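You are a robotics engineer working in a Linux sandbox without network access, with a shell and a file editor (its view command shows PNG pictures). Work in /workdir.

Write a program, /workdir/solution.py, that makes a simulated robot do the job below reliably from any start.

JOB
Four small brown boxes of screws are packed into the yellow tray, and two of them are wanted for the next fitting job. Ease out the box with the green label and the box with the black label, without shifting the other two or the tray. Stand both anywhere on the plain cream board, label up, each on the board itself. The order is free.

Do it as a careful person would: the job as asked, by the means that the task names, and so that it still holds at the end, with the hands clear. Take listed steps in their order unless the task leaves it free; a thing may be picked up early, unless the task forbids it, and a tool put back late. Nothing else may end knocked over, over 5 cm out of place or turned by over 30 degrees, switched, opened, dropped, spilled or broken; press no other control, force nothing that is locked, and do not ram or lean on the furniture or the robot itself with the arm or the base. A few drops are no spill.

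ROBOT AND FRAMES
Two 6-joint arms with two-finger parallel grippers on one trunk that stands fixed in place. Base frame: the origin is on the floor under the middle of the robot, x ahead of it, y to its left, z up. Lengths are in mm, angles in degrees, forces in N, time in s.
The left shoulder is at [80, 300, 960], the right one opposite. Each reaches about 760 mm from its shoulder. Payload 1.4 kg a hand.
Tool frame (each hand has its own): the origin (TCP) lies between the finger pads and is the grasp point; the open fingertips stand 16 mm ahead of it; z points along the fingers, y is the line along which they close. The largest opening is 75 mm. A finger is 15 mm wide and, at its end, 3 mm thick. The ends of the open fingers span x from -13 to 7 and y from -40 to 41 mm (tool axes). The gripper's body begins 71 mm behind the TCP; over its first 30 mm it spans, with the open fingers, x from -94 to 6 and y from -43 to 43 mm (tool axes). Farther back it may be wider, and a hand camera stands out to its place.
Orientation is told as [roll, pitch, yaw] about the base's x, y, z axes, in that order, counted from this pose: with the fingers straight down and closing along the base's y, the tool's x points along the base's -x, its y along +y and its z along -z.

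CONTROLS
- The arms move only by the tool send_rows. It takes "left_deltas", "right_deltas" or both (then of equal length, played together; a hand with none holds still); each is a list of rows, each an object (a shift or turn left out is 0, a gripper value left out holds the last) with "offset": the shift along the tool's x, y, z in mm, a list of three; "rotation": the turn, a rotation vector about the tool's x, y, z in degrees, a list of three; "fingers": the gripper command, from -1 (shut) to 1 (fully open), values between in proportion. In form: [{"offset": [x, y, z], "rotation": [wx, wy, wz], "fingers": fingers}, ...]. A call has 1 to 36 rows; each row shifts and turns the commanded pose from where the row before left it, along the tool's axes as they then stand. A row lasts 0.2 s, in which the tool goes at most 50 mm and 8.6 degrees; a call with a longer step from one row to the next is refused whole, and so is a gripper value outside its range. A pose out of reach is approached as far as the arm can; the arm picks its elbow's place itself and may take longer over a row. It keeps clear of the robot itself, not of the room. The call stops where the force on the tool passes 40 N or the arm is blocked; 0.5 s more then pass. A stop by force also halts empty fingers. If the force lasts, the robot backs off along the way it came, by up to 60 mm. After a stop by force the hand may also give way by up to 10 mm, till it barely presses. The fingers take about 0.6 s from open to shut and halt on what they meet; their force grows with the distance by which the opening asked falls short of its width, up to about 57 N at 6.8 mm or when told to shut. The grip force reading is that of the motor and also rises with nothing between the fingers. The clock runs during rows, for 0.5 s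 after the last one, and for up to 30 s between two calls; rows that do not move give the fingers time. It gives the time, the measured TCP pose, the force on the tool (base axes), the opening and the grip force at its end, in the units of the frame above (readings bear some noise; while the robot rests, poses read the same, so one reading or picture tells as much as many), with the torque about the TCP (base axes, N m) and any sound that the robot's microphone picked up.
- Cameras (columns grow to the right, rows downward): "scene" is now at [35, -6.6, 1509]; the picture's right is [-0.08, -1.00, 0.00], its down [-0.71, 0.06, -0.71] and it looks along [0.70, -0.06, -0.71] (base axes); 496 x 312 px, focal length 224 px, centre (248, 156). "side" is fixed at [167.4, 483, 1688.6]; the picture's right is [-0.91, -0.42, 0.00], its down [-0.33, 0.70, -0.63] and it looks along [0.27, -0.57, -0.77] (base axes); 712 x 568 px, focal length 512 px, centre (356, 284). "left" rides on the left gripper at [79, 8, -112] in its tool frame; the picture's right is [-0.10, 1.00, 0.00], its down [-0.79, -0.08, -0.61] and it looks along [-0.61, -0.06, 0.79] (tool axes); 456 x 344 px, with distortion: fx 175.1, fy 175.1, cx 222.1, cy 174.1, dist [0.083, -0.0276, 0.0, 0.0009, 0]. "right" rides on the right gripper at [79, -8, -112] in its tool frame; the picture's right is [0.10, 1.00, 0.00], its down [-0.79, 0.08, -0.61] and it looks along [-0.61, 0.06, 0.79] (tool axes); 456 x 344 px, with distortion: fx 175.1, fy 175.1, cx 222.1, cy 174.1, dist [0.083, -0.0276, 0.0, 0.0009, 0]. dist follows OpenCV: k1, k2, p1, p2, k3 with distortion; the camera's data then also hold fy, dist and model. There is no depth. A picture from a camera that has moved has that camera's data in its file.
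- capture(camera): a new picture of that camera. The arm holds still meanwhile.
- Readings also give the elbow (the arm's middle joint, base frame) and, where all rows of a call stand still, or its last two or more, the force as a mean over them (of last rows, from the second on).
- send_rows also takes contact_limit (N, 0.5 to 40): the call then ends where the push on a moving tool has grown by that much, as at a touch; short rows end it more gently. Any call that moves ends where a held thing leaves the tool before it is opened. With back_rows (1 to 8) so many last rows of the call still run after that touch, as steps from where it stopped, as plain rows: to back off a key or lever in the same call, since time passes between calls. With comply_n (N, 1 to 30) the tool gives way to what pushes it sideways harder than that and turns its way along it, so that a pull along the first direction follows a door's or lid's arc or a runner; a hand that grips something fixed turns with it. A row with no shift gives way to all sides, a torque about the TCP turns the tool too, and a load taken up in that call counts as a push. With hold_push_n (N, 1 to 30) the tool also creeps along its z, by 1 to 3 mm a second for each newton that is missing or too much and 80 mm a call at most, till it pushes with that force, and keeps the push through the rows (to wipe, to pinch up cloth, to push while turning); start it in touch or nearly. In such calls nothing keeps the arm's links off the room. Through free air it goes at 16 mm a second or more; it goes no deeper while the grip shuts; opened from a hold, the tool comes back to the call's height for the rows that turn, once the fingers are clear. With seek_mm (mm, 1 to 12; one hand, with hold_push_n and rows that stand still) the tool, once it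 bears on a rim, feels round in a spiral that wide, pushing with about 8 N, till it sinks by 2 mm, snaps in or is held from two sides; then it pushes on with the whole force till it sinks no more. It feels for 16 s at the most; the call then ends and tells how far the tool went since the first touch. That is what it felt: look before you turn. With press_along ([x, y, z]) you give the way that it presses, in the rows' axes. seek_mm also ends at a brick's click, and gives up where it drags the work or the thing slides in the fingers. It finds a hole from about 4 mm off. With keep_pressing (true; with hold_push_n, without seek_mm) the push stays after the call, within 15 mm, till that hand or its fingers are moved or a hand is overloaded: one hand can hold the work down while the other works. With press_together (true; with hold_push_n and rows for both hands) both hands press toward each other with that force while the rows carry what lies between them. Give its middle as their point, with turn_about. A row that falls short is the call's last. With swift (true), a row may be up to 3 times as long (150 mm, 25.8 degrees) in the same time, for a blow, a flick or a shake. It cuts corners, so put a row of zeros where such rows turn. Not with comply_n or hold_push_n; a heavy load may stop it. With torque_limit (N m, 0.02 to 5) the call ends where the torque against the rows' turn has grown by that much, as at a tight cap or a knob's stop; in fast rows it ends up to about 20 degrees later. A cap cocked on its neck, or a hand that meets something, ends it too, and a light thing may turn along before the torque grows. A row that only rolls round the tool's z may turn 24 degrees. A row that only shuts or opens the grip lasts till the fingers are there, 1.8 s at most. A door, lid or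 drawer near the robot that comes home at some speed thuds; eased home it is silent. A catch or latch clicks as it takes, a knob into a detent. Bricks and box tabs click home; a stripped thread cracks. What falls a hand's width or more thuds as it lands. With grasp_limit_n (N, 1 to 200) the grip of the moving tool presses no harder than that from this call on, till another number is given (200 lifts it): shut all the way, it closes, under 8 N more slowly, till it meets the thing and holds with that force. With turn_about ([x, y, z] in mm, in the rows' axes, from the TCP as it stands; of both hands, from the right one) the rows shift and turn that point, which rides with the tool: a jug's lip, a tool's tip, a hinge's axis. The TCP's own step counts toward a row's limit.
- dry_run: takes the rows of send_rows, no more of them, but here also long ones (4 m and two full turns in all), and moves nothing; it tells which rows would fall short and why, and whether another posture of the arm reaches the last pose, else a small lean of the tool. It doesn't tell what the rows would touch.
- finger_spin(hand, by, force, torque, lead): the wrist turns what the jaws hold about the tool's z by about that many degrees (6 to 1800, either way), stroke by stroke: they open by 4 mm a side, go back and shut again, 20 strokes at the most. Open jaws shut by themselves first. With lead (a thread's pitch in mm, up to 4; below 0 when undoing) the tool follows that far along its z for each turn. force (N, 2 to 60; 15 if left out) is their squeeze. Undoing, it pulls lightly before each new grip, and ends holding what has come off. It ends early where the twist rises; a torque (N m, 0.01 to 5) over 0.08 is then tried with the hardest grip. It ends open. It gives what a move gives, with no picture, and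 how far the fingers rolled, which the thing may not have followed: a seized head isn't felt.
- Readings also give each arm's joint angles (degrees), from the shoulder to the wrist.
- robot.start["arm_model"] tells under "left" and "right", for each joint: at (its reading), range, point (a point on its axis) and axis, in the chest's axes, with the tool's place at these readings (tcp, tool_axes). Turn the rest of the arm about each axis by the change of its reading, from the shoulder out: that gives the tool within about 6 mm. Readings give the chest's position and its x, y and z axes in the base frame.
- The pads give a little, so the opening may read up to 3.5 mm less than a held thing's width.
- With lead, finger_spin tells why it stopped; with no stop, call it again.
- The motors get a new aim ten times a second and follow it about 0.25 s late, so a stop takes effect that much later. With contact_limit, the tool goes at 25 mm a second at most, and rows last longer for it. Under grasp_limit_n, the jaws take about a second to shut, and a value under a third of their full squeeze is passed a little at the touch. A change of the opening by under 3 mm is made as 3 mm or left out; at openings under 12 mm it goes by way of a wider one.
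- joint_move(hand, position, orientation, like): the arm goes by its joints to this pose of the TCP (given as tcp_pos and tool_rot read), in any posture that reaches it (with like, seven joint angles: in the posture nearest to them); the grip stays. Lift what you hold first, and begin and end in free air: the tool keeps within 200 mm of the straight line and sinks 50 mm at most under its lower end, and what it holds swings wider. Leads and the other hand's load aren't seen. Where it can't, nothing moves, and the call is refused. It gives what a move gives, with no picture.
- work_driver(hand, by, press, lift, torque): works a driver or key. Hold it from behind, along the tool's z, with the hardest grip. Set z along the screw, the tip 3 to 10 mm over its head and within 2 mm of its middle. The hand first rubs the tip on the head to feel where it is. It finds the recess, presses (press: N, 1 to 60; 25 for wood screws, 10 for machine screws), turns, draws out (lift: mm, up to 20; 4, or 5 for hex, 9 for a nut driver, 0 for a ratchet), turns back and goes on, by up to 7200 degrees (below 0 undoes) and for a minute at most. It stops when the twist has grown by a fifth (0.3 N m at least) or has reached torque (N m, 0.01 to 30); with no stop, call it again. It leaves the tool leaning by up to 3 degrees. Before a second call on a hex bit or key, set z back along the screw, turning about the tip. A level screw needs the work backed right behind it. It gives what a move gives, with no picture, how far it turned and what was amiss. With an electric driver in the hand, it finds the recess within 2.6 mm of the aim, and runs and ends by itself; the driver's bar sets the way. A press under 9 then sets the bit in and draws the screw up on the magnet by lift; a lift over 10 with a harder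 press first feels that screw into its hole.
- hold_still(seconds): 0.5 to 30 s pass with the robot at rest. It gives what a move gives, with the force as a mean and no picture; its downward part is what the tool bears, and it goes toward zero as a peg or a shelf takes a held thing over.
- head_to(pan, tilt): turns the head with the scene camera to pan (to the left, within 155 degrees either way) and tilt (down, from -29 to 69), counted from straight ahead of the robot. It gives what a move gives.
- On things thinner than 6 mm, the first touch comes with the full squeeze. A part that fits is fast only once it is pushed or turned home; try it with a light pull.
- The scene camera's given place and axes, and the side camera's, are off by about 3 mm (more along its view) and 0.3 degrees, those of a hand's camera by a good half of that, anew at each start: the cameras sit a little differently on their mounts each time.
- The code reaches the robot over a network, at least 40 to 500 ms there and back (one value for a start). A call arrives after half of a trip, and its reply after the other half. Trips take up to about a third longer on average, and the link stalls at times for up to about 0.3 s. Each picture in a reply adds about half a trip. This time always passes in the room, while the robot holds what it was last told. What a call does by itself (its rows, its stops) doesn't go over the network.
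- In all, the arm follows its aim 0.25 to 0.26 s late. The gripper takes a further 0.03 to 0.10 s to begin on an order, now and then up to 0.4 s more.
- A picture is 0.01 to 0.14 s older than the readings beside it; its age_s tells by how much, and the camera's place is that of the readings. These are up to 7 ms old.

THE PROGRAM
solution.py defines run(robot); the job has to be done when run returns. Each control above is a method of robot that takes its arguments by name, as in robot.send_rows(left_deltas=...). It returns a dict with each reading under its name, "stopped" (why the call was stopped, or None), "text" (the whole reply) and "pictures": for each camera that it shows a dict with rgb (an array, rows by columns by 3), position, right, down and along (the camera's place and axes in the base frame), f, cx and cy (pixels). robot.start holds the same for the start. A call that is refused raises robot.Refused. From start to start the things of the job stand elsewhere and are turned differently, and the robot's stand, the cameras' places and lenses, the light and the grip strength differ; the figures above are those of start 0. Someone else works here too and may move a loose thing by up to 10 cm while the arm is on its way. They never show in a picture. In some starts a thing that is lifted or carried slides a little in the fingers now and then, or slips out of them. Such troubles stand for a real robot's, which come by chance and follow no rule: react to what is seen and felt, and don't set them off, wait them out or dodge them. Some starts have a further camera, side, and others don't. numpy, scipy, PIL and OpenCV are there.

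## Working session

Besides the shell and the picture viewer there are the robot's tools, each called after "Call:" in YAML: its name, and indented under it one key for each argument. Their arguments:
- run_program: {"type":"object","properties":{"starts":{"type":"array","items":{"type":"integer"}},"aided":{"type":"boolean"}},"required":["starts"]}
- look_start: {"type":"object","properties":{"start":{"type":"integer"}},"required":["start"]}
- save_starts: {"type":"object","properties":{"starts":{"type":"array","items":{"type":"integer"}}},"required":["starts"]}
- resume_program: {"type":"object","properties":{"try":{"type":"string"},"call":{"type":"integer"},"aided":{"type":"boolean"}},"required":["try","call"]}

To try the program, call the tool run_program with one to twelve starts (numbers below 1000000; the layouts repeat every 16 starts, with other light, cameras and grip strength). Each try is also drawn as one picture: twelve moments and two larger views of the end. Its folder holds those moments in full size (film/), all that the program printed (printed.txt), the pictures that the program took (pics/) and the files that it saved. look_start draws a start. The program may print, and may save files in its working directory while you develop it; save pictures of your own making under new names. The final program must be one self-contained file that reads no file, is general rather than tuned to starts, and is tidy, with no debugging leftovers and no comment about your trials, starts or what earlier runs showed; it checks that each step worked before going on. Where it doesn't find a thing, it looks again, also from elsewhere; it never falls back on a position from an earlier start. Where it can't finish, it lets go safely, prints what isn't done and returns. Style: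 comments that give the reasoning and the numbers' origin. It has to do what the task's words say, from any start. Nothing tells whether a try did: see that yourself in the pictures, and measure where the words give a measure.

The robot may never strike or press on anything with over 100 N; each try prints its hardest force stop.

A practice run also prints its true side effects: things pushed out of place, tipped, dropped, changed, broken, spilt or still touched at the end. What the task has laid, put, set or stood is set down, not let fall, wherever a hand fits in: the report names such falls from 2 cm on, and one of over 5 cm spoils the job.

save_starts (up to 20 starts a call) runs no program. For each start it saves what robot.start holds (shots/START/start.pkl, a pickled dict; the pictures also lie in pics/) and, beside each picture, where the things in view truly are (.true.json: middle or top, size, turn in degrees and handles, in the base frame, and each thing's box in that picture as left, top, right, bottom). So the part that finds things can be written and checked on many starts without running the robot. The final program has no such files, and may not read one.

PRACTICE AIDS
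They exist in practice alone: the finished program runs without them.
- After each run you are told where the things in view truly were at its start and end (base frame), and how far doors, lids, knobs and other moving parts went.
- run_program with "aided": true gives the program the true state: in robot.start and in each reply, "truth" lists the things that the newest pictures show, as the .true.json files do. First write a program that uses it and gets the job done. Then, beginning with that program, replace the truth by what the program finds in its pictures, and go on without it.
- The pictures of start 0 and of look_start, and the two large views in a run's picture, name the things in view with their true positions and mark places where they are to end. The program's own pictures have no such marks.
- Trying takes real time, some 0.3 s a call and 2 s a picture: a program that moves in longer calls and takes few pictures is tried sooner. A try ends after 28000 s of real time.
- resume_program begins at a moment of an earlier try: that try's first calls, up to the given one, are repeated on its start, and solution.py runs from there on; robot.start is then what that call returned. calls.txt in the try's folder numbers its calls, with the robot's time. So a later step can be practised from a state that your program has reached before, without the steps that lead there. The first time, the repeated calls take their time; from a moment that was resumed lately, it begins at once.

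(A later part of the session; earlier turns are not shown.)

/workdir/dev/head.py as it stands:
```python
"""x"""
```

View /workdir/pics/m0.png

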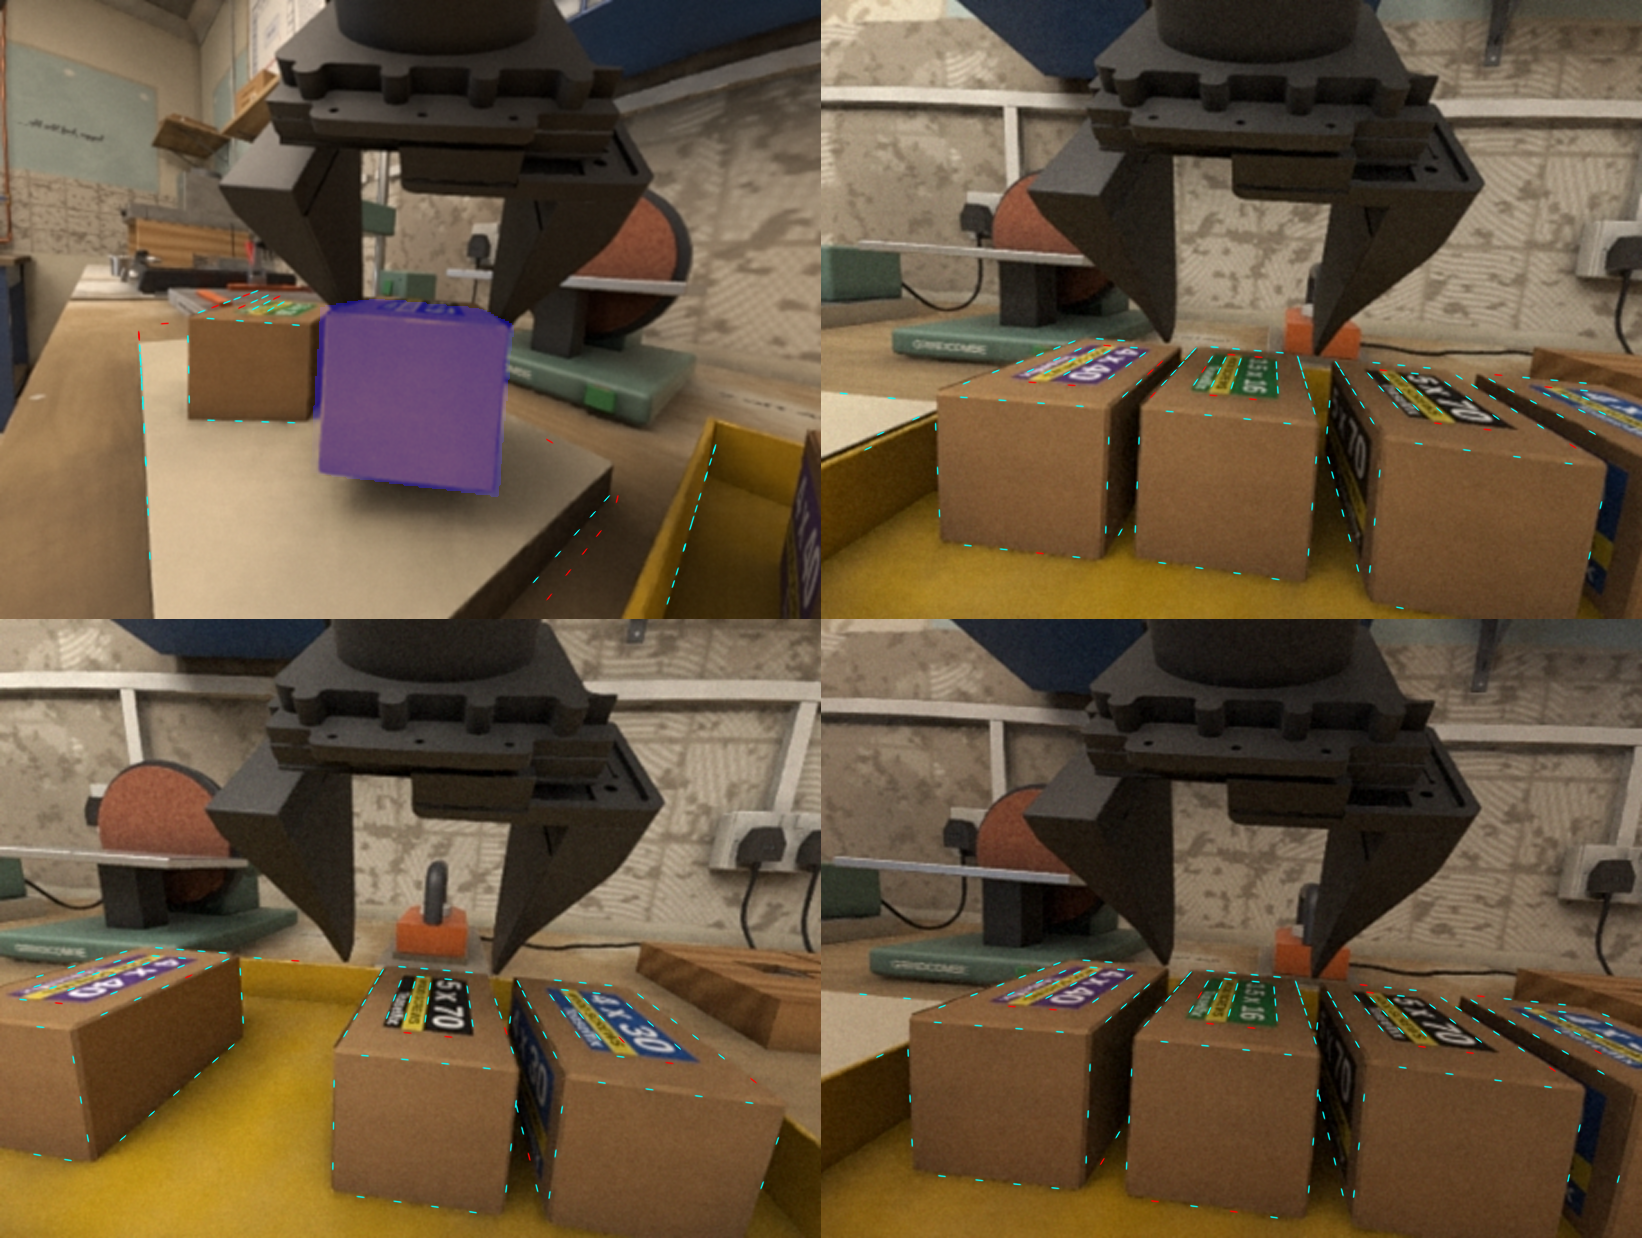

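```bash
cd /workdir/dev; ls; wc -l *.py; cat build.sh; cat vision.py
```

```text
base0.py
build.sh
col.py
devtail.py
fing.py
fit0.py
fit1.py
hand.py
head.py
job.py
job_v1.py
job_v2.py
job_v3.py
kin.py
leads.py
mont.py
show.py
stiff.py
summ.py
t1.py
t10.py
t11.py
t12.py
t13.py
t14.py
t15.py
t16.py
t17.py
t2.py
t3.py
t4.py
t5.py
t6.py
t7.py
t8.py
t9.py
vision.py
vision_v1.py
vision_v2.py
vt.py
x_block.py
x_deep.py
    31 base0.py
    20 col.py
    47 devtail.py
    27 fing.py
    19 fit0.py
    21 fit1.py
   229 hand.py
     1 head.py
   388 job.py
   327 job_v1.py
   219 job_v2.py
   365 job_v3.py
    34 kin.py
    22 leads.py
    14 mont.py
    20 show.py
    17 stiff.py
    21 summ.py
    13 t1.py
    19 t10.py
    16 t11.py
    19 t12.py
    33 t13.py
    12 t14.py
    19 t15.py
    27 t16.py
    19 t17.py
    10 t2.py
    24 t3.py
    12 t4.py
    25 t5.py
    21 t6.py
    24 t7.py
    33 t8.py
    15 t9.py
   459 vision.py
   356 vision_v1.py
   432 vision_v2.py
    28 vt.py
    19 x_block.py
    20 x_deep.py
  3477 total
#!/bin/bash
cd /workdir/dev
if [ "$1" = final ]; then cat head.py vision.py hand.py job.py | grep -v '# DEV$' > ../solution.py
else cat head.py vision.py hand.py job.py devtail.py $2 > ../solution.py; fi
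python3 -m py_compile ../solution.py
import copy
import itertools

import cv2
import numpy as np
from scipy.ndimage import gaussian_filter1d
from scipy.optimize import least_squares
from scipy.spatial.transform import Rotation

# ---------------------------------------------------------------------------
# The things of the job (mm; colours as sRGB under the workshop's light)
# ---------------------------------------------------------------------------
WANTED = ("green", "black")              # the lighter one first: it has the longer way
BENCH = 900.0                            # height of the bench top
BOX = np.array([85.0, 60.0, 55.0])       # length, width, height
BOARD = np.array([170.0, 340.0, 18.0])
TRAY = np.array([200.0, 340.0, 35.0])
TRAY_WALL = 3.0                          # thickness of the tray's floor and walls
FLOORS = {"tray": TRAY_WALL, "board": BOARD[2]}  # how far over the bench a box stands on them
LABEL = (27.5, 17.0)                     # half sides of the label, centred on the lid
STRIPE = (1.7, 9.8)                      # its yellow stripe, across from the middle
LABEL_RGB = {"green": (35, 112, 55), "black": (34, 32, 28),
             "purple": (88, 56, 108), "blue": (38, 76, 132)}
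CARD_RGB, STRIPE_RGB, PRINT_RGB = (146, 108, 68), (190, 168, 58), (215, 208, 195)
BOARD_RGB, BENCH_RGB, TRAY_RGB = (200, 180, 146), (126, 100, 68), (135, 100, 24)

WORKPLACE = np.array([520.0, 0.0, BENCH])  # middle of the part of the bench that the arms reach

UP = np.array([0.0, 0.0, 1.0])
FIXED = [0] * 6
CORNERS = np.array([(1, 1, 0), (-1, 1, 0), (-1, -1, 0), (1, -1, 0)])


def turn(rotvec):
    """Rotation matrix of a rotation vector in degrees."""
    return Rotation.from_rotvec(rotvec, degrees=True).as_matrix()


def rotvec(matrix):
    return Rotation.from_matrix(matrix).as_rotvec(degrees=True)


def frame(axes):
    """The rotation with these axes. They come rounded, which would add up from look to look."""
    return turn(rotvec(np.transpose(axes)))


def wrap(angle, period=360.0):
    return (angle + period / 2) % period - period / 2


class Pose:
    """A place and three axes (the columns of R) in the base frame."""

    def __init__(self, p, R):
        self.p, self.R = np.array(p, float), np.array(R, float)

    def __matmul__(self, other):
        return Pose(self.out(other.p), self.R @ other.R)

    def inverse(self):
        return Pose(-self.R.T @ self.p, self.R.T)

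    def out(self, local):
        return np.asarray(local) @ self.R.T + self.p

    def into(self, points):
        return (np.asarray(points) - self.p) @ self.R

    def shifted(self, by):
        return Pose(self.p + by, self.R)

    def nudged(self, step):
        """Shifted by step[:3] and turned by step[3:], along and about its own axes."""
        return self @ Pose(step[:3], turn(step[3:]))

    @property
    def yaw(self):
        """Heading of the y axis, which is level for a box and for the jaws alike."""
        return np.degrees(np.arctan2(-self.R[0, 1], self.R[1, 1]))


def level(p, yaw):
    return Pose(p, turn(UP * yaw))


class Thing:
    """A block of known size, with the straight edges that a picture shows of it."""

    def __init__(self, name, size, pose):
        self.name, self.half, self.pose = name, size / 2, pose
        # The cartons' edges are rounded, and show half a millimetre inside the block.
        half = self.half - (0.5 if name in LABEL_RGB else 0.0)
        corners = np.array(list(itertools.product((-1, 1), repeat=3))) * half
        edges = [(a, b) for a, b in itertools.combinations(corners, 2) if (a != b).sum() == 1]
        self.solids = [(np.zeros(3), half)]
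        if name in LABEL_RGB:
            (u, v), z = LABEL, self.half[2]
            edges += [((-u, y, z), (u, y, z)) for y in (-v, v) + STRIPE]
            edges += [((x, -v, z), (x, v, z)) for x in (-u, u)]
        elif name == "tray":
            self.solids = []
            for axis, sign in itertools.product((0, 1), (-1, 1)):
                middle, wall = np.zeros(3), half.copy()
                middle[axis], wall[axis] = sign * (half[axis] - TRAY_WALL / 2), TRAY_WALL / 2
                self.solids.append((middle, wall))
        # Each edge is cut in pieces of about 14 mm, the corners left out.
        pieces, printed = [], []
        for number, (a, b) in enumerate(np.array(edges)):
            count = int(np.clip(np.linalg.norm(b - a) / 14, 1, 10))
            cuts = a + np.linspace(0.06, 0.94, count + 1)[:, None] * (b - a)
            pieces += list(zip(cuts[:-1], cuts[1:]))
            printed += [number >= 12] * count
        self.pieces, self.printed = np.array(pieces), np.array(printed)

    @property
    def top(self):
        return self.pose.p[2] + self.half[2]

    @property
    def foot(self):
        return self.pose.p[2] - self.half[2]

    def at(self, pose):
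        other = copy.copy(self)
        other.pose = pose
        return other

    def outline(self):
        """The four corners as seen from above."""
        return self.pose.out(CORNERS * self.half)

    def inset(self, points):
        """How far each point lies inside the outline (below 0: outside)."""
        return (self.half[:2] - np.abs(self.pose.into(points)[..., :2])).min(-1)

    def hides(self, eye, points):
        """Whether this thing stands between the eye and each point (slab test)."""
        start = self.pose.into(eye)
        ray = self.pose.into(points) - start
        ray[np.abs(ray) < 1e-9] = 1e-9
        hidden = np.zeros(len(points), bool)
        for middle, half in self.solids:
            # 0.6 mm smaller, so that an edge is not hidden by its own faces.
            a, b = (middle - half + 0.6 - start) / ray, (middle + half - 0.6 - start) / ray
            enter, leave = np.minimum(a, b).max(1), np.maximum(a, b).min(1)
            hidden |= (enter < leave) & (enter < 1) & (leave > 0)
        return hidden


def clearance(a, b):
    """The gap between two outlines, or stacks of them (below 0: they overlap)."""
    a, b = np.broadcast_arrays(a[..., :2], b[..., :2])
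    sides = np.concatenate([np.diff(c[..., :3, :], axis=-2) for c in (a, b)], -2)
    axes = (sides / np.linalg.norm(sides, axis=-1, keepdims=True)).swapaxes(-1, -2)
    a, b = a @ axes, b @ axes
    return np.maximum(a.min(-2) - b.max(-2), b.min(-2) - a.max(-2)).max(-1)


# ---------------------------------------------------------------------------
# Seeing
# ---------------------------------------------------------------------------
class View:
    """One picture with its camera."""

    def __init__(self, picture):
        self.rgb = np.asarray(picture["rgb"], np.float32)
        self.camera = Pose(picture["position"], frame([picture[k] for k in ("right", "down", "along")]))
        self.focal = np.array([picture["f"], picture.get("fy", picture["f"])])
        self.centre = np.array([picture["cx"], picture["cy"]]) - 0.5  # to array indices
        self.dist = picture.get("dist", np.zeros(5))
        self.root = np.sqrt(self.rgb)  # evens out the contrast of bright and shaded edges
        self.mount = Pose(np.zeros(3), np.eye(3))  # the camera in the frame of what carries it
        self.free = np.ones(self.rgb.shape[:2], np.float32)  # 0.5: the hand, 0: a held box

    @property
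    def carrier(self):
        return self.camera @ self.mount.inverse()

    def pixels(self, points, camera=None):
        local = (camera or self.camera).into(points)
        depth = np.maximum(local[..., 2], 1e-3)
        # Far outside the picture the lens formula would fold back into it.
        x, y = (np.clip(local[..., i] / depth, -1.8, 1.8) for i in (0, 1))
        k1, k2, p1, p2, k3 = self.dist
        r2 = x * x + y * y
        near = np.minimum(r2, 3.0)
        radial = 1 + near * (k1 + near * (k2 + near * k3))
        bent = np.stack([x * radial + 2 * p1 * x * y + p2 * (r2 + 2 * x * x),
                         y * radial + 2 * p2 * x * y + p1 * (r2 + 2 * y * y)], -1)
        return np.where(local[..., 2:] > 1, bent * self.focal + self.centre, -1e3)

    def read(self, image, pixels):
        flat = pixels.reshape(len(pixels), -1, 2).astype(np.float32)
        values = cv2.remap(image, flat, None, cv2.INTER_LINEAR, borderValue=0)
        return values.reshape(pixels.shape[:-1] + image.shape[2:])


def silhouette(view, box):
    corners = np.vstack([box.outline() + s * box.half[2] * box.pose.R[:, 2] for s in (-1, 1)])
    return cv2.convexHull(view.pixels(corners).round().astype(np.int32))


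def mask_hand(view, tool, gap):
    """Blank out the fingers and the gripper's body in a hand camera's picture."""
    h, rows, columns = gap / 2, *view.free.shape
    finger = np.array([(9, h - 1, 20), (9, h + 4, 20), (-13, h - 1, 16), (9, h + 27, -45),
                       (9, h + 27, -72), (9, h - 1, -72), (-62, h - 1, -60)])
    body = np.array([(9, -70, -58), (9, 70, -58), (-94, -70, -58), (-94, 70, -58)])
    shapes = [view.pixels(tool.out(part)) for part in (finger, finger * (1, -1, 1), body)]
    shapes[2] = np.vstack([shapes[2], (0, rows), (columns, rows)])
    for shape in shapes:
        cv2.fillConvexPoly(view.free, cv2.convexHull(shape.round().astype(np.int32)), 0.5)


def tone(rgb):
    """Brightness and two colour differences, on a log scale.

    There exposure and colour cast are mere offsets, which a correlation ignores.
    """
    r, g, b = np.moveaxis(np.log(rgb + 20), -1, 0)
    return np.stack([(r + g + b) / 6, r - g, 0.7 * (g - b)], -1).astype(np.float32)


def yellowness(rgb):
    """1 on the tray (green over blue about 3 to 1), 0 on wood and card (1.5) and on orange."""
    r, g, b = np.moveaxis(rgb + 10, -1, 0)
    return (np.clip((g / b - 1.8) / 0.6, 0, 1) * (r < 1.8 * g))[..., None].astype(np.float32)


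def paint(half, cell, patches):
    """A pattern as seen from above (rows along x), from patches of (x0, x1, y0, y1, rgb)."""
    shape = [2 * int(h / cell) + 1 for h in half]
    x, y = np.meshgrid(*[(np.arange(5 * n) - (5 * n - 1) / 2) * cell / 5 for n in shape],
                       indexing="ij")
    image = np.zeros(x.shape + (3,), np.float32)
    for x0, x1, y0, y1, rgb in patches:
        image[(x >= x0) & (x <= x1) & (y >= y0) & (y <= y1)] = rgb
    image = cv2.GaussianBlur(image, (0, 0), 3.5, sigmaY=6)  # as soft as the pictures will be
    return cv2.resize(image, shape[::-1], interpolation=cv2.INTER_AREA)


def lid_pattern(colour, cell):
    (u, v), ink = LABEL, np.array(LABEL_RGB[colour])
    lettered = 0.6 * ink + 0.4 * np.array(PRINT_RGB)
    return paint((37, 26), cell, [(-99, 99, -99, 99, CARD_RGB), (-u, u, -v, v, ink),
                                  (-u, u, *STRIPE, STRIPE_RGB), (-24, 24, -13, -2, lettered),
                                  (-24, 5, 11, 16, lettered)])


def slab_pattern(size, rgb, cell):
    """A plain rectangle with 25 mm of bench all round it."""
    x, y = size[:2] / 2
    return paint((x + 25, y + 25), cell, [(-999, 999, -999, 999, BENCH_RGB), (-x, x, -y, y, rgb)])


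def search(view, patterns, feature, cell, middle, radius, yaws):
    """Slide patterns over the level plane through `middle`, at each of the yaws.

    Gives the matches as (correlation, name, pose), the best first, and of several
    at one place only the best.
    """
    patterns = {name: feature(pattern) for name, pattern in patterns.items()}
    rows, columns = next(iter(patterns.values())).shape[:2]
    count = int(radius / cell) + max(rows, columns) // 2
    steps = np.arange(-count, count + 1) * cell
    grid = np.stack([*np.meshgrid(steps, steps, indexing="ij"), np.zeros((len(steps),) * 2)], -1)
    cell_px = cell * view.focal[0] / np.linalg.norm(middle - view.camera.p)
    image = cv2.GaussianBlur(view.rgb, (0, 0), max(0.3, 0.3 * cell_px))
    inner = np.s_[rows // 2:-(rows // 2), columns // 2:-(columns // 2)]
    matches = []
    for yaw in yaws:
        points = level(middle, yaw).out(grid)
        pixels = view.pixels(points)
        flat, seen = view.read(image, pixels), view.read(view.free, pixels) > 0.99
        if not seen.any():
            return []
        flat[~seen] = flat[seen].mean(0)
        flat = feature(cv2.GaussianBlur(flat, (3, 7), 0.5, sigmaY=1.1))
        enough = cv2.blur(seen.astype(np.float32), (columns, rows))[inner] > 0.75
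        for name, pattern in patterns.items():
            # A correlation counts only where the contrast is a third of the pattern's or more.
            contrast = cv2.matchTemplate(flat, pattern, cv2.TM_CCOEFF) / (
                pattern.var((0, 1)).sum() * rows * columns)
            score = cv2.matchTemplate(flat, pattern, cv2.TM_CCOEFF_NORMED)
            score *= enough & (contrast > 0.33)
            peaks = (score > 0.4) & (score == cv2.dilate(score, np.ones((9, 9), np.uint8)))
            matches += [(float(s), name, level(p, yaw))
                        for s, p in zip(score[peaks], points[inner][peaks])]
    kept = []
    for match in sorted(matches, key=lambda m: -m[0]):
        if all(np.linalg.norm(match[2].p - k[2].p) > min(rows, columns) * cell for k in kept):
            kept.append(match)
    return kept


def edge_marks(view, camera, things, span):
    """Look across each visible piece of edge, `span` pixels either way, for the real edge.

    Gives, for each thing: the pieces' middles in its own frame, the pixels where the edge
    was found, the directions across it, the pieces' weights and how clear the edge was (0..1).
    """
    across = np.arange(-span - 1.5, span + 1.6, 0.5)
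    marks = []
    for thing in things:
        a, b = thing.pieces[:, :1], thing.pieces[:, 1:]
        local = a + np.linspace(0.1, 0.9, 5)[:, None] * (b - a)
        points = thing.pose.out(local)
        pixels = view.pixels(points, camera)
        along = pixels[:, -1] - pixels[:, 0]
        length = np.linalg.norm(along, axis=1) + 1e-9
        normal = along[:, ::-1] * (1, -1) / length[:, None]
        probes = pixels[:, :, None] + across[:, None] * normal[:, None, None]
        # The hand lies at tool x under 10 and cannot hide what is on the camera's side of that.
        in_front = view.mount.out(camera.into(points[:, 2]))[:, 0] > 10
        free = view.read(view.free, probes).min((1, 2))
        good = (length > 1.5) & (free > np.where(in_front, 0.49, 0.99))
        # A label's lines are 7 mm apart; seen at a slant they run together and match anything.
        sideways = np.cross(UP, (b - a)[:, 0] / np.linalg.norm(b - a, axis=2))
        apart = view.pixels(thing.pose.out(local[:, 2] + 7 * sideways), camera) - pixels[:, 2]
        good &= ~thing.printed | (np.abs((apart * normal).sum(1)) > 0.8 + 0.4 * span)
        for other in things if good.any() else ():
            good &= ~other.hides(camera.p, points.reshape(-1, 3)).reshape(-1, 5).any(1)
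        profile = view.read(view.root, probes).mean(1)
        slope = np.linalg.norm(gaussian_filter1d(profile, 1.2, axis=1, order=1), axis=2) * 2
        peak = (slope >= np.roll(slope, 1, 1)) & (slope > np.roll(slope, -1, 1))
        # A clear edge near the expected place beats a stronger one farther off.
        merit = peak * (np.abs(across) <= span) * np.minimum(slope, 1.0)
        merit = merit * np.exp(-0.5 * (across / (0.6 * span)) ** 2)
        row, at = np.arange(len(merit)), np.clip(merit.argmax(1), 1, len(across) - 2)
        before, top, after = slope[row, at - 1], slope[row, at], slope[row, at + 1]
        bend = np.minimum(before - 2 * top + after, -1e-6)
        offset = across[at] + 0.5 * np.clip(0.5 * (before - after) / bend, -1, 1)
        # The grain alone makes slopes of up to about 0.15.
        clear = np.clip((top - 0.15) / 0.5, 0, 1) * (merit.max(1) > 0)
        found = pixels[:, 2] + offset[:, None] * normal
        weight = np.clip(length / 12, 0.5, 2.5)
        marks.append([part[good] for part in (local[:, 2], found, normal, weight, clear)])
    return marks


def loose_by(shift, twist):
    """The slack of a thing that stands flat: it can only shift (mm) and twist (degrees)."""
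    return [shift, shift, 0, 0, 0, twist]


def fit(view, carrier, things, slacks, spans, tries=1):
    """Adjust the camera's carrier and the things till their edges lie on the picture's.

    `slacks` has the expected error of the carrier and of each thing, as six numbers (mm along
    and degrees about its own axes); 0 holds that number fixed. Further tries begin from
    scattered poses, since an edge that is far off locks on to its neighbour. Gives the carrier's
    pose, the things, and for each thing how much of its edges matched and how much is in view.
    """
    slack = np.array(slacks, float)
    loose = slack > 0

    def placed(values):
        steps = np.zeros_like(slack)
        steps[loose] = values * slack[loose]
        return (carrier.nudged(steps[0]) @ view.mount,
                [t.at(t.pose.nudged(step)) if step.any() else t for t, step in zip(things, steps[1:])])

    def misses(values, marks):
        camera, moved = placed(values)
        return [((view.pixels(t.pose.out(local), camera) - found) * normal).sum(1)
                for t, (local, found, normal, _, _) in zip(moved, marks)]

    def settle(values):
        for span in spans:
            marks = edge_marks(view, *placed(values), span)
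            trust = np.concatenate([weight * clear for *_, weight, clear in marks])
            miss = np.concatenate(misses(values, marks))
            unit = np.eye(len(values))
            rates = np.transpose([(np.concatenate(misses(values + 0.01 * row, marks)) - miss) / 0.01
                                  for row in unit])
            change = np.zeros(len(values))
            for _ in range(6):  # reweighting lets wrongly matched pieces drop out
                weight = trust / ((0.25 * span) ** 2 + (miss + rates @ change) ** 2)
                change = -np.linalg.solve((rates.T * weight) @ rates + unit,
                                          rates.T @ (weight * miss) + values)
            values = values + change
        marks = edge_marks(view, *placed(values), 3)
        tally = np.array([(weight[(np.abs(miss) < 1.2) & (clear > 0.1)].sum(), weight.sum())
                          for miss, (*_, weight, clear) in zip(misses(values, marks), marks)])
        matched, in_view = tally.sum(0)
        return matched - 0.5 * (in_view - matched) - 0.5 * values @ values, values, tally

    guesses = np.random.default_rng(0).normal(size=(tries, loose.sum()))
    guesses[0] = 0
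    _, values, tally = max(map(settle, guesses), key=lambda result: result[0])
    camera, moved = placed(values)
    return camera @ view.mount.inverse(), moved, tally


def share(tally):
    """The part of a thing's edges in view that matched; a few pieces prove nothing."""
    return tally[0] / max(tally[1], 8)


def find_lids(view, middle, radius):
    """The lids round `middle`, as if at its height, by the colour of their labels."""
    patterns = {colour: lid_pattern(colour, 3) for colour in LABEL_RGB}
    lids = {}
    for score, name, pose in search(view, patterns, tone, 3, middle, radius, range(-180, 180, 12)):
        if score > 0.55:  # a label gives 0.65 or more, the workshop's clutter under 0.5
            lids.setdefault(name, pose)
    return lids


def find_slab(view, boxes, name):
    """The tray or the board, or None if it is not in plain view."""
    if name == "tray":
        # Its walls are yellow too, and lengthen it along the line of sight.
        sight = WORKPLACE - view.camera.p
        size, rgb, feature, least = TRAY, TRAY_RGB, yellowness, 0.7
        extent = TRAY + TRAY[2] * np.abs(sight / sight[2])
    else:
        size, rgb, feature, least, extent = BOARD, BOARD_RGB, tone, 0.85, BOARD
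    # With the boxes painted over in its own colour, it is a plain rectangle wherever they stand.
    plain = copy.copy(view)
    plain.rgb = view.rgb.copy()
    for box in boxes:
        cv2.fillConvexPoly(plain.rgb, silhouette(view, box), rgb)
    matches = search(plain, {name: slab_pattern(extent, rgb, 8)}, feature, 8,
                     WORKPLACE + BOARD[2] * UP, 450, range(-90, 90, 5))
    # In plain view it correlates by 0.75 or more, the machines' pale tables by 0.6 at most.
    if not matches or matches[0][0] < 0.7:
        return None
    pose = matches[0][2]
    slab = Thing(name, size, level([*pose.p[:2], BENCH + size[2] / 2], pose.yaw))
    slacks = [FIXED, loose_by(6, 3)] + [FIXED] * len(boxes)
    _, things, tally = fit(view, view.carrier, [slab] + boxes, slacks, [4, 3, 3, 2, 2], tries=8)
    print("  slab", name, round(matches[0][0], 2), round(share(tally[0]), 2), things[0].pose.p, pose.p)  # DEV
    # Nearly all of the board's edges show; the tray's are partly yellow on yellow.
    return things[0] if share(tally[0]) > least else None


def recognise(view, known):
    """The tray, the board and the boxes in a picture from afar, beyond those `known` already."""
    # The lids are sought halfway between their heights in the tray and on the board.
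    lids = find_lids(view, WORKPLACE + UP * (BOX[2] + np.mean(list(FLOORS.values()))), 420)
    boxes = [Thing(name, BOX, lid.shifted(-UP * BOX[2] / 2)) for name, lid in lids.items()]
    slabs = list(filter(None, (known.get(name) or find_slab(view, boxes, name) for name in FLOORS)))
    # Each box then slides along its line of sight till it stands on what lies under it.
    # That this is the bare bench can be told only with both the tray and the board found.
    standing = []
    for box in boxes:
        floors = [FLOORS[slab.name] for slab in slabs if slab.inset(box.pose.p) > 0]
        if floors or len(slabs) == len(FLOORS):
            ray = lids[box.name].p - view.camera.p
            rise = BENCH + max(floors, default=0) - box.foot
            standing.append(box.at(box.pose.shifted(ray * rise / ray[2])))
    things = slabs + standing
    if standing:
        slacks = [FIXED] * (1 + len(slabs)) + [loose_by(3, 6)] * len(standing)
        _, things, tally = fit(view, view.carrier, things, slacks, [5, 4, 3, 2, 2])
        dev_show("survey", view, view.camera, things, tally)  # DEV
    return {**{t.name: t for t in things}, **known}
```

```bash
cd /workdir/dev; cat hand.py; cat devtail.py; cat head.py
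```

```text
# ---------------------------------------------------------------------------
# The arm and its hand
# ---------------------------------------------------------------------------
FINGERS_DOWN = np.diag([-1.0, 1.0, -1.0])
FULL_OPENING = 75.0
# The joints act as springs of 80 (arm) and 10 (wrist) N m a radian, and friction holds
# each at rest within this many degrees of its command. Both follow from how far the
# joint readings trail the command, with and without a load. A newton at the fingers
# pulls them down by some 6 mm, so a box of screws has to be allowed for.
STIFFNESS = np.array([80.0, 80.0, 80.0, 10.0, 10.0, 10.0])
FRICTION = np.array([0.3, 0.7, 0.6, 0.5, 0.4, 0.25])
# Half width of the two shut fingers (second row) along the tool's z (first row),
# measured in the hand camera on their face toward it, at tool x = 6.
WEDGE = np.array([[-43.0, -33.0, -23.0, -13.0, -3.0, 7.0], [20.7, 16.0, 11.2, 7.0, 5.0, 3.2]])


class Setback(Exception):
    """A step did not work out; the job goes on from a fresh look."""


def hand_pose(p, yaw, tilt):
    """Jaws level, fingers pointing down and leaning forward by `tilt`."""
    return Pose(p, turn(UP * yaw) @ turn([0, -tilt, 0]) @ FINGERS_DOWN)


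def between(a, b, share):
    return Pose(a.p + share * (b.p - a.p), a.R @ turn(share * rotvec(a.R.T @ b.R)))


def difference(goal, now):
    return np.r_[goal.p - now.p, rotvec(goal.R @ now.R.T)]


class Arm:
    """The geometry of one arm, from the robot's own model of it."""

    def __init__(self, start, side):
        model = {key: np.array(value) for key, value in start["arm_model"][side].items()}
        self.used = model["range"][:, 0] < model["range"][:, 1]
        self.zero = model["at"][self.used]
        self.points = model["point"][self.used] + start["chest position"]
        self.axes = [axis / np.linalg.norm(axis) for axis in model["axis"][self.used]]
        self.tool = Pose(model["tcp"] + start["chest position"], frame(model["tool_axes"]))
        base, shoulder, elbow, wrist, _, roll = self.points
        self.base = np.array([base[0], base[1], shoulder[2]])
        self.shoulder_out = np.linalg.norm(shoulder - self.base)
        self.length = np.linalg.norm(elbow - shoulder) + np.linalg.norm(wrist - elbow)
        # The hand swings sideways about a knuckle, where the last two axes cross. The
        # wrist's pitch axis lies `wrist_back` behind that and `wrist_up` toward the hand's back.
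        knuckle = roll + self.axes[5] * ((self.points[4] - roll) @ self.axes[5])
        self.knuckle = self.tool.into(knuckle)
        self.wrist_up = abs((wrist - knuckle) @ self.axes[4])
        self.wrist_back = np.sqrt(np.sum((wrist - knuckle) ** 2) - self.wrist_up ** 2)

    def forward(self, angles):
        """The tool's pose, and how it shifts and turns for one degree of each joint."""
        link, hinges = Pose(np.zeros(3), np.eye(3)), []
        for angle, point, axis in zip(angles - self.zero, self.points, self.axes):
            hinges.append((link.out(point), link.R @ axis))
            swing = turn(axis * angle)
            link = link @ Pose(point - swing @ point, swing)
        tool = link @ self.tool
        return tool, np.transpose([np.r_[np.radians(np.cross(axis, tool.p - point)), axis]
                                   for point, axis in hinges])

    def solve(self, pose, angles):
        """The joint angles for `pose`, by damped Newton steps from `angles`."""
        for _ in range(12):
            tool, rates = self.forward(angles)
            step = np.linalg.solve(rates.T @ rates + 0.002 * np.eye(6), rates.T @ difference(pose, tool))
            angles = angles + np.clip(step, -8, 8)
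            if np.abs(step).max() < 0.005:
                break
        return angles

    def sag(self, angles):
        """The degrees by which each joint must lead to bear one newton at the fingers."""
        lever = np.degrees(self.forward(angles)[1][2]) / 1000
        return np.degrees(lever / STIFFNESS)

    def reserve(self, pose):
        """How much of the arm's stretch is left at this pose (mm)."""
        x, y, up = pose.out(self.knuckle) - self.base
        out = np.hypot(x, y)
        lean = np.arctan2(pose.R[:2, 2] @ (x, y) / out, -pose.R[2, 2])
        sin, cos = np.sin(lean), np.cos(lean)
        return self.length - np.hypot(out - self.shoulder_out - self.wrist_back * sin + self.wrist_up * cos,
                                      up + self.wrist_back * cos + self.wrist_up * sin)

    def heading(self, point):
        """The yaw at which the hand points straight outward at this place."""
        return np.degrees(np.arctan2(point[1] - self.base[1], point[0] - self.base[0]))


class Hand:
    """One arm's hand. `read` is what its motors tell, `pose` where it truly is."""

    def __init__(self, robot, side):
        self.robot, self.side, self.arm = robot, side, Arm(robot.start, side)
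        self.note(robot.start)
        self.aim = self.read
        self.error = Pose(np.zeros(3), np.eye(3))
        self.load = 0.0
        self.nominal_mount = self.read.inverse() @ View(robot.start["pictures"][side]).camera
        self.mount = self.nominal_mount
        self.calibrated = False
        self.engaged = False

    def note(self, reply):
        lean = Rotation.from_euler("xyz", reply[self.side + "_tool_rot"], degrees=True)
        self.read = Pose(reply[self.side + "_tcp_pos"], lean.as_matrix() @ FINGERS_DOWN)
        self.angles = np.array(reply[self.side + "_joint angles"])[self.arm.used]
        self.gap = reply[self.side + "_finger_gap"]
        self.squeeze = reply[self.side + "_finger_force"]

    @property
    def holds_box(self):
        """The pads give, so the opening reads up to 3.5 mm under the box's width."""
        return self.squeeze > 8 and -5 < self.gap - BOX[1] < 3

    @property
    def pose(self):
        return self.read @ self.error

    def place_at(self, pose):
        """Take note that the hand was seen to be at `pose`."""
        self.error = self.read.inverse() @ pose

    def send(self, rows, **limits):
        for first in range(0, len(rows), 36):
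            reply = self.robot.send_rows(**{self.side + "_deltas": rows[first:first + 36]}, **limits)
            self.note(reply)
            if reply["stopped"]:
                self.aim = self.read
                raise Setback(reply["stopped"])

    def leads(self):
        """The joint angles, and by how much the command is ahead of each."""
        angles = self.arm.solve(self.read, self.angles)
        return angles, self.arm.solve(self.aim, angles) - angles

    def weigh(self):
        """The load that best explains the joints' leads (N, good to about 0.7)."""
        angles, leads = self.leads()
        per_newton = self.arm.sag(angles) / FRICTION
        return per_newton @ (leads / FRICTION) / (per_newton @ per_newton)

    def move(self, *poses, speed=170, load=None, opening=None):
        """Go through these true poses, starting and ending gently; `load` is the one at the end.

        The command leads each joint by what its share of the load and its friction take.
        """
        path = [self.read, *(pose @ self.error.inverse() for pose in poses)]
        # A degree of turn counts as 6 mm, which keeps a row well under its 8.6 degrees.
        marks = np.cumsum([0] + [max(np.linalg.norm(b.p - a.p), 1e-6,
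                                     6 * np.linalg.norm(rotvec(a.R.T @ b.R)))
                                 for a, b in zip(path, path[1:])])
        load = self.load if load is None else load
        strides = np.ones(int(marks[-1] / (0.2 * speed) + abs(load - self.load)) + 2)
        strides[[0, -1]] = 0.5
        angles, leads = self.leads()
        drag = np.clip(leads - self.load * self.arm.sag(angles), -2 * FRICTION, 2 * FRICTION)
        rows = []
        for share in np.cumsum(strides) / strides.sum():
            done = share * marks[-1]
            leg = int(np.clip(np.searchsorted(marks, done) - 1, 0, len(poses) - 1))
            goal = between(path[leg], path[leg + 1], (done - marks[leg]) / (marks[leg + 1] - marks[leg]))
            change = self.arm.solve(goal, angles) - angles
            angles = angles + change
            # Three quarters of the friction, so that a joint which runs easier does not overshoot.
            # What it proved to need beyond that is kept for small corrections, and fades on the way.
            way = np.sign(change)
            drag += way * np.clip(0.75 * FRICTION - way * drag, -0.15 * np.abs(change), 6 * np.abs(change))
            borne = self.load + share * (load - self.load)
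            rows += self.rows_to(self.arm.forward(angles + drag + borne * self.arm.sag(angles))[0])
        if opening is not None:
            rows[0]["fingers"] = 2 * opening / FULL_OPENING - 1
        self.load = load
        self.send(rows)

    def rows_to(self, aim):
        """The row that takes the command to `aim`, or several if it would be too long."""
        start, rows = self.aim, []
        whole = difference(aim, start)
        count = int(max(np.linalg.norm(whole[:3]) / 48, np.linalg.norm(whole[3:]) / 8.3)) + 1
        for share in np.arange(1, count + 1) / count:
            there = between(start, aim, share)
            step, self.aim = self.aim.inverse() @ there, there
            rows.append({"offset": step.p.tolist(), "rotation": rotvec(step.R).tolist()})
        return rows

    def set_opening(self, opening, **limits):
        self.send([{"fingers": 2 * opening / FULL_OPENING - 1}, {"offset": [0, 0, 0]}], **limits)

    def view(self):
        view = View(self.robot.capture(camera=self.side)["pictures"][self.side])
        self.read = view.camera @ self.nominal_mount.inverse()
        view.camera, view.mount = self.pose @ self.mount, self.mount
        mask_hand(view, self.pose, self.gap)
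        return view

    def calibrate(self, view):
        """Find how the camera sits on its mount, from the outline of the shut fingers.

        It is off by up to about 3 mm, as much as a finger has to spare between two boxes.
        """
        z = np.arange(WEDGE[0, 0], WEDGE[0, -1])
        half = np.interp(z, *WEDGE)
        shifts = np.array([(0, y, z) for y in np.arange(-6, 6.1, 0.2)
                           for z in np.arange(-8, 8.1, 0.5)])
        light = np.log(view.rgb.mean(2) + 10)

        def light_at(y):
            points = np.stack([np.full_like(z, 6), y, z], 1) + shifts[:, None]
            return view.read(light, view.pixels(self.pose.out(points)))

        contrast = [np.clip(light_at(side * (half + 0.7)) - light_at(side * (half - 0.7)), -0.1, 0.5)
                    for side in (-1, 1)]
        best = (contrast[0] + contrast[1]).mean(1).argmax()
        print("CAL", shifts[best], contrast[0][best].mean().round(2), contrast[1][best].mean().round(2))  # DEV
        if min(side[best].mean() for side in contrast) < 0.1:
            return
        # Only the part across the line of sight can be seen, and only it matters.
        sight = np.array([6.0, 0.0, -10.0]) - self.mount.p
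        shift = shifts[best] - sight * (shifts[best] @ sight) / (sight @ sight)
        self.mount, self.calibrated = self.mount.shifted(-shift), True
        view.camera, view.mount = self.pose @ self.mount, self.mount


# ----- development only -----
import pickle, traceback
np.set_printoptions(precision=1, suppress=True, linewidth=200)
_NAMES={'box of three and a half by sixteen screws':'green','box of five by seventy screws':'black','box of four by forty screws':'purple','box of four by thirty screws':'blue','cream panel offcut':'board','parts tray':'tray'}
_LOG=[];_N=[0]
_OUT=open('dev.txt','w');_print=print
def print(*a,**k):
    _print(*a,**k,file=_OUT);_OUT.flush()
    if str(a[0]).lower().startswith(('setback','traceback','not done','done')): _print(str(' '.join(map(str,a))).replace('; the commanded pose is now the measured one','')[-300:])
_TR={}
def dev_show(tag, view, camera, things, tally, hand=None):
    _N[0]+=1
    e=''
    if hand is not None and tag!='held':
        pose=camera@hand.mount.inverse()
        e=f"err {pose.p-hand.read.p} {rotvec(pose.R@hand.read.R.T)} step {difference(pose,hand.pose)}"
    print(f" #{_N[0]} {tag} {e}",' '.join(f"{t.name}:{q[0]/max(q[1],1e-9):.2f}/{q[1]:.0f}" + (f"{t.pose.p.round()}{t.pose.yaw:.0f}" if tag=='survey' else '') for t,q in zip(things,tally) if q[1]>0))
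    _LOG.append(('show',_N[0],tag,view.rgb.astype('uint8'),view.free.astype('f2'),view.focal,view.centre,view.dist,camera.p,camera.R,[(t.name,t.pose.p,t.pose.R) for t in things],
        dict(prior=(view.camera.p,view.camera.R),mount=(view.mount.p,view.mount.R),truth=dict(_TR),read=hand and (hand.read.p,hand.read.R))))
class _Spy:
    def __init__(s,r):
        s._r=r;s.start=r.start;s.Refused=r.Refused;s.T={};s.n=0;_LOG.append(('call','start',{},r.start));s.truth(r.start)
    def truth(s,r):
        for t in r.get('truth',[]):
            n=_NAMES.get(t['name'])
            if n:
                v=(t['centre'],round(wrap(t['yaw']+0.5)-0.5),t.get('tilt'))
                if s.T.get(n)!=v: print('   TRUTH',n,*v)
                s.T[n]=v;_TR[n]=t
    def __getattr__(s,name):
        f=getattr(s._r,name)
        def g(**kw):
            r=f(**kw);s.n+=1;_LOG.append(('call',name,kw,r))
            if name=='send_rows':
                side='right' if 'right_deltas' in kw else 'left'
                snd=[l for l in r['text'].split('\n') if 'sound' in l or 'heard' in l]
                print(f"[{s.n}] t={r['clock']} {side[0]} {len(kw[side+'_deltas'])} rows",r[side+'_tcp_pos'],r[side+'_tool_rot'],'F',r[side+'_contact_force'],'gap',r[side+'_finger_gap'],r[side+'_finger_force'],'STOP '+str(r['stopped']) if r['stopped'] else '',*snd)
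            s.truth(r)
            return r
        return g
_run=run
def run(robot):
    try: _run(_Spy(robot))
    except Exception: print(traceback.format_exc())
    pickle.dump(_LOG,open('log.pkl','wb'))
"""x"""
```

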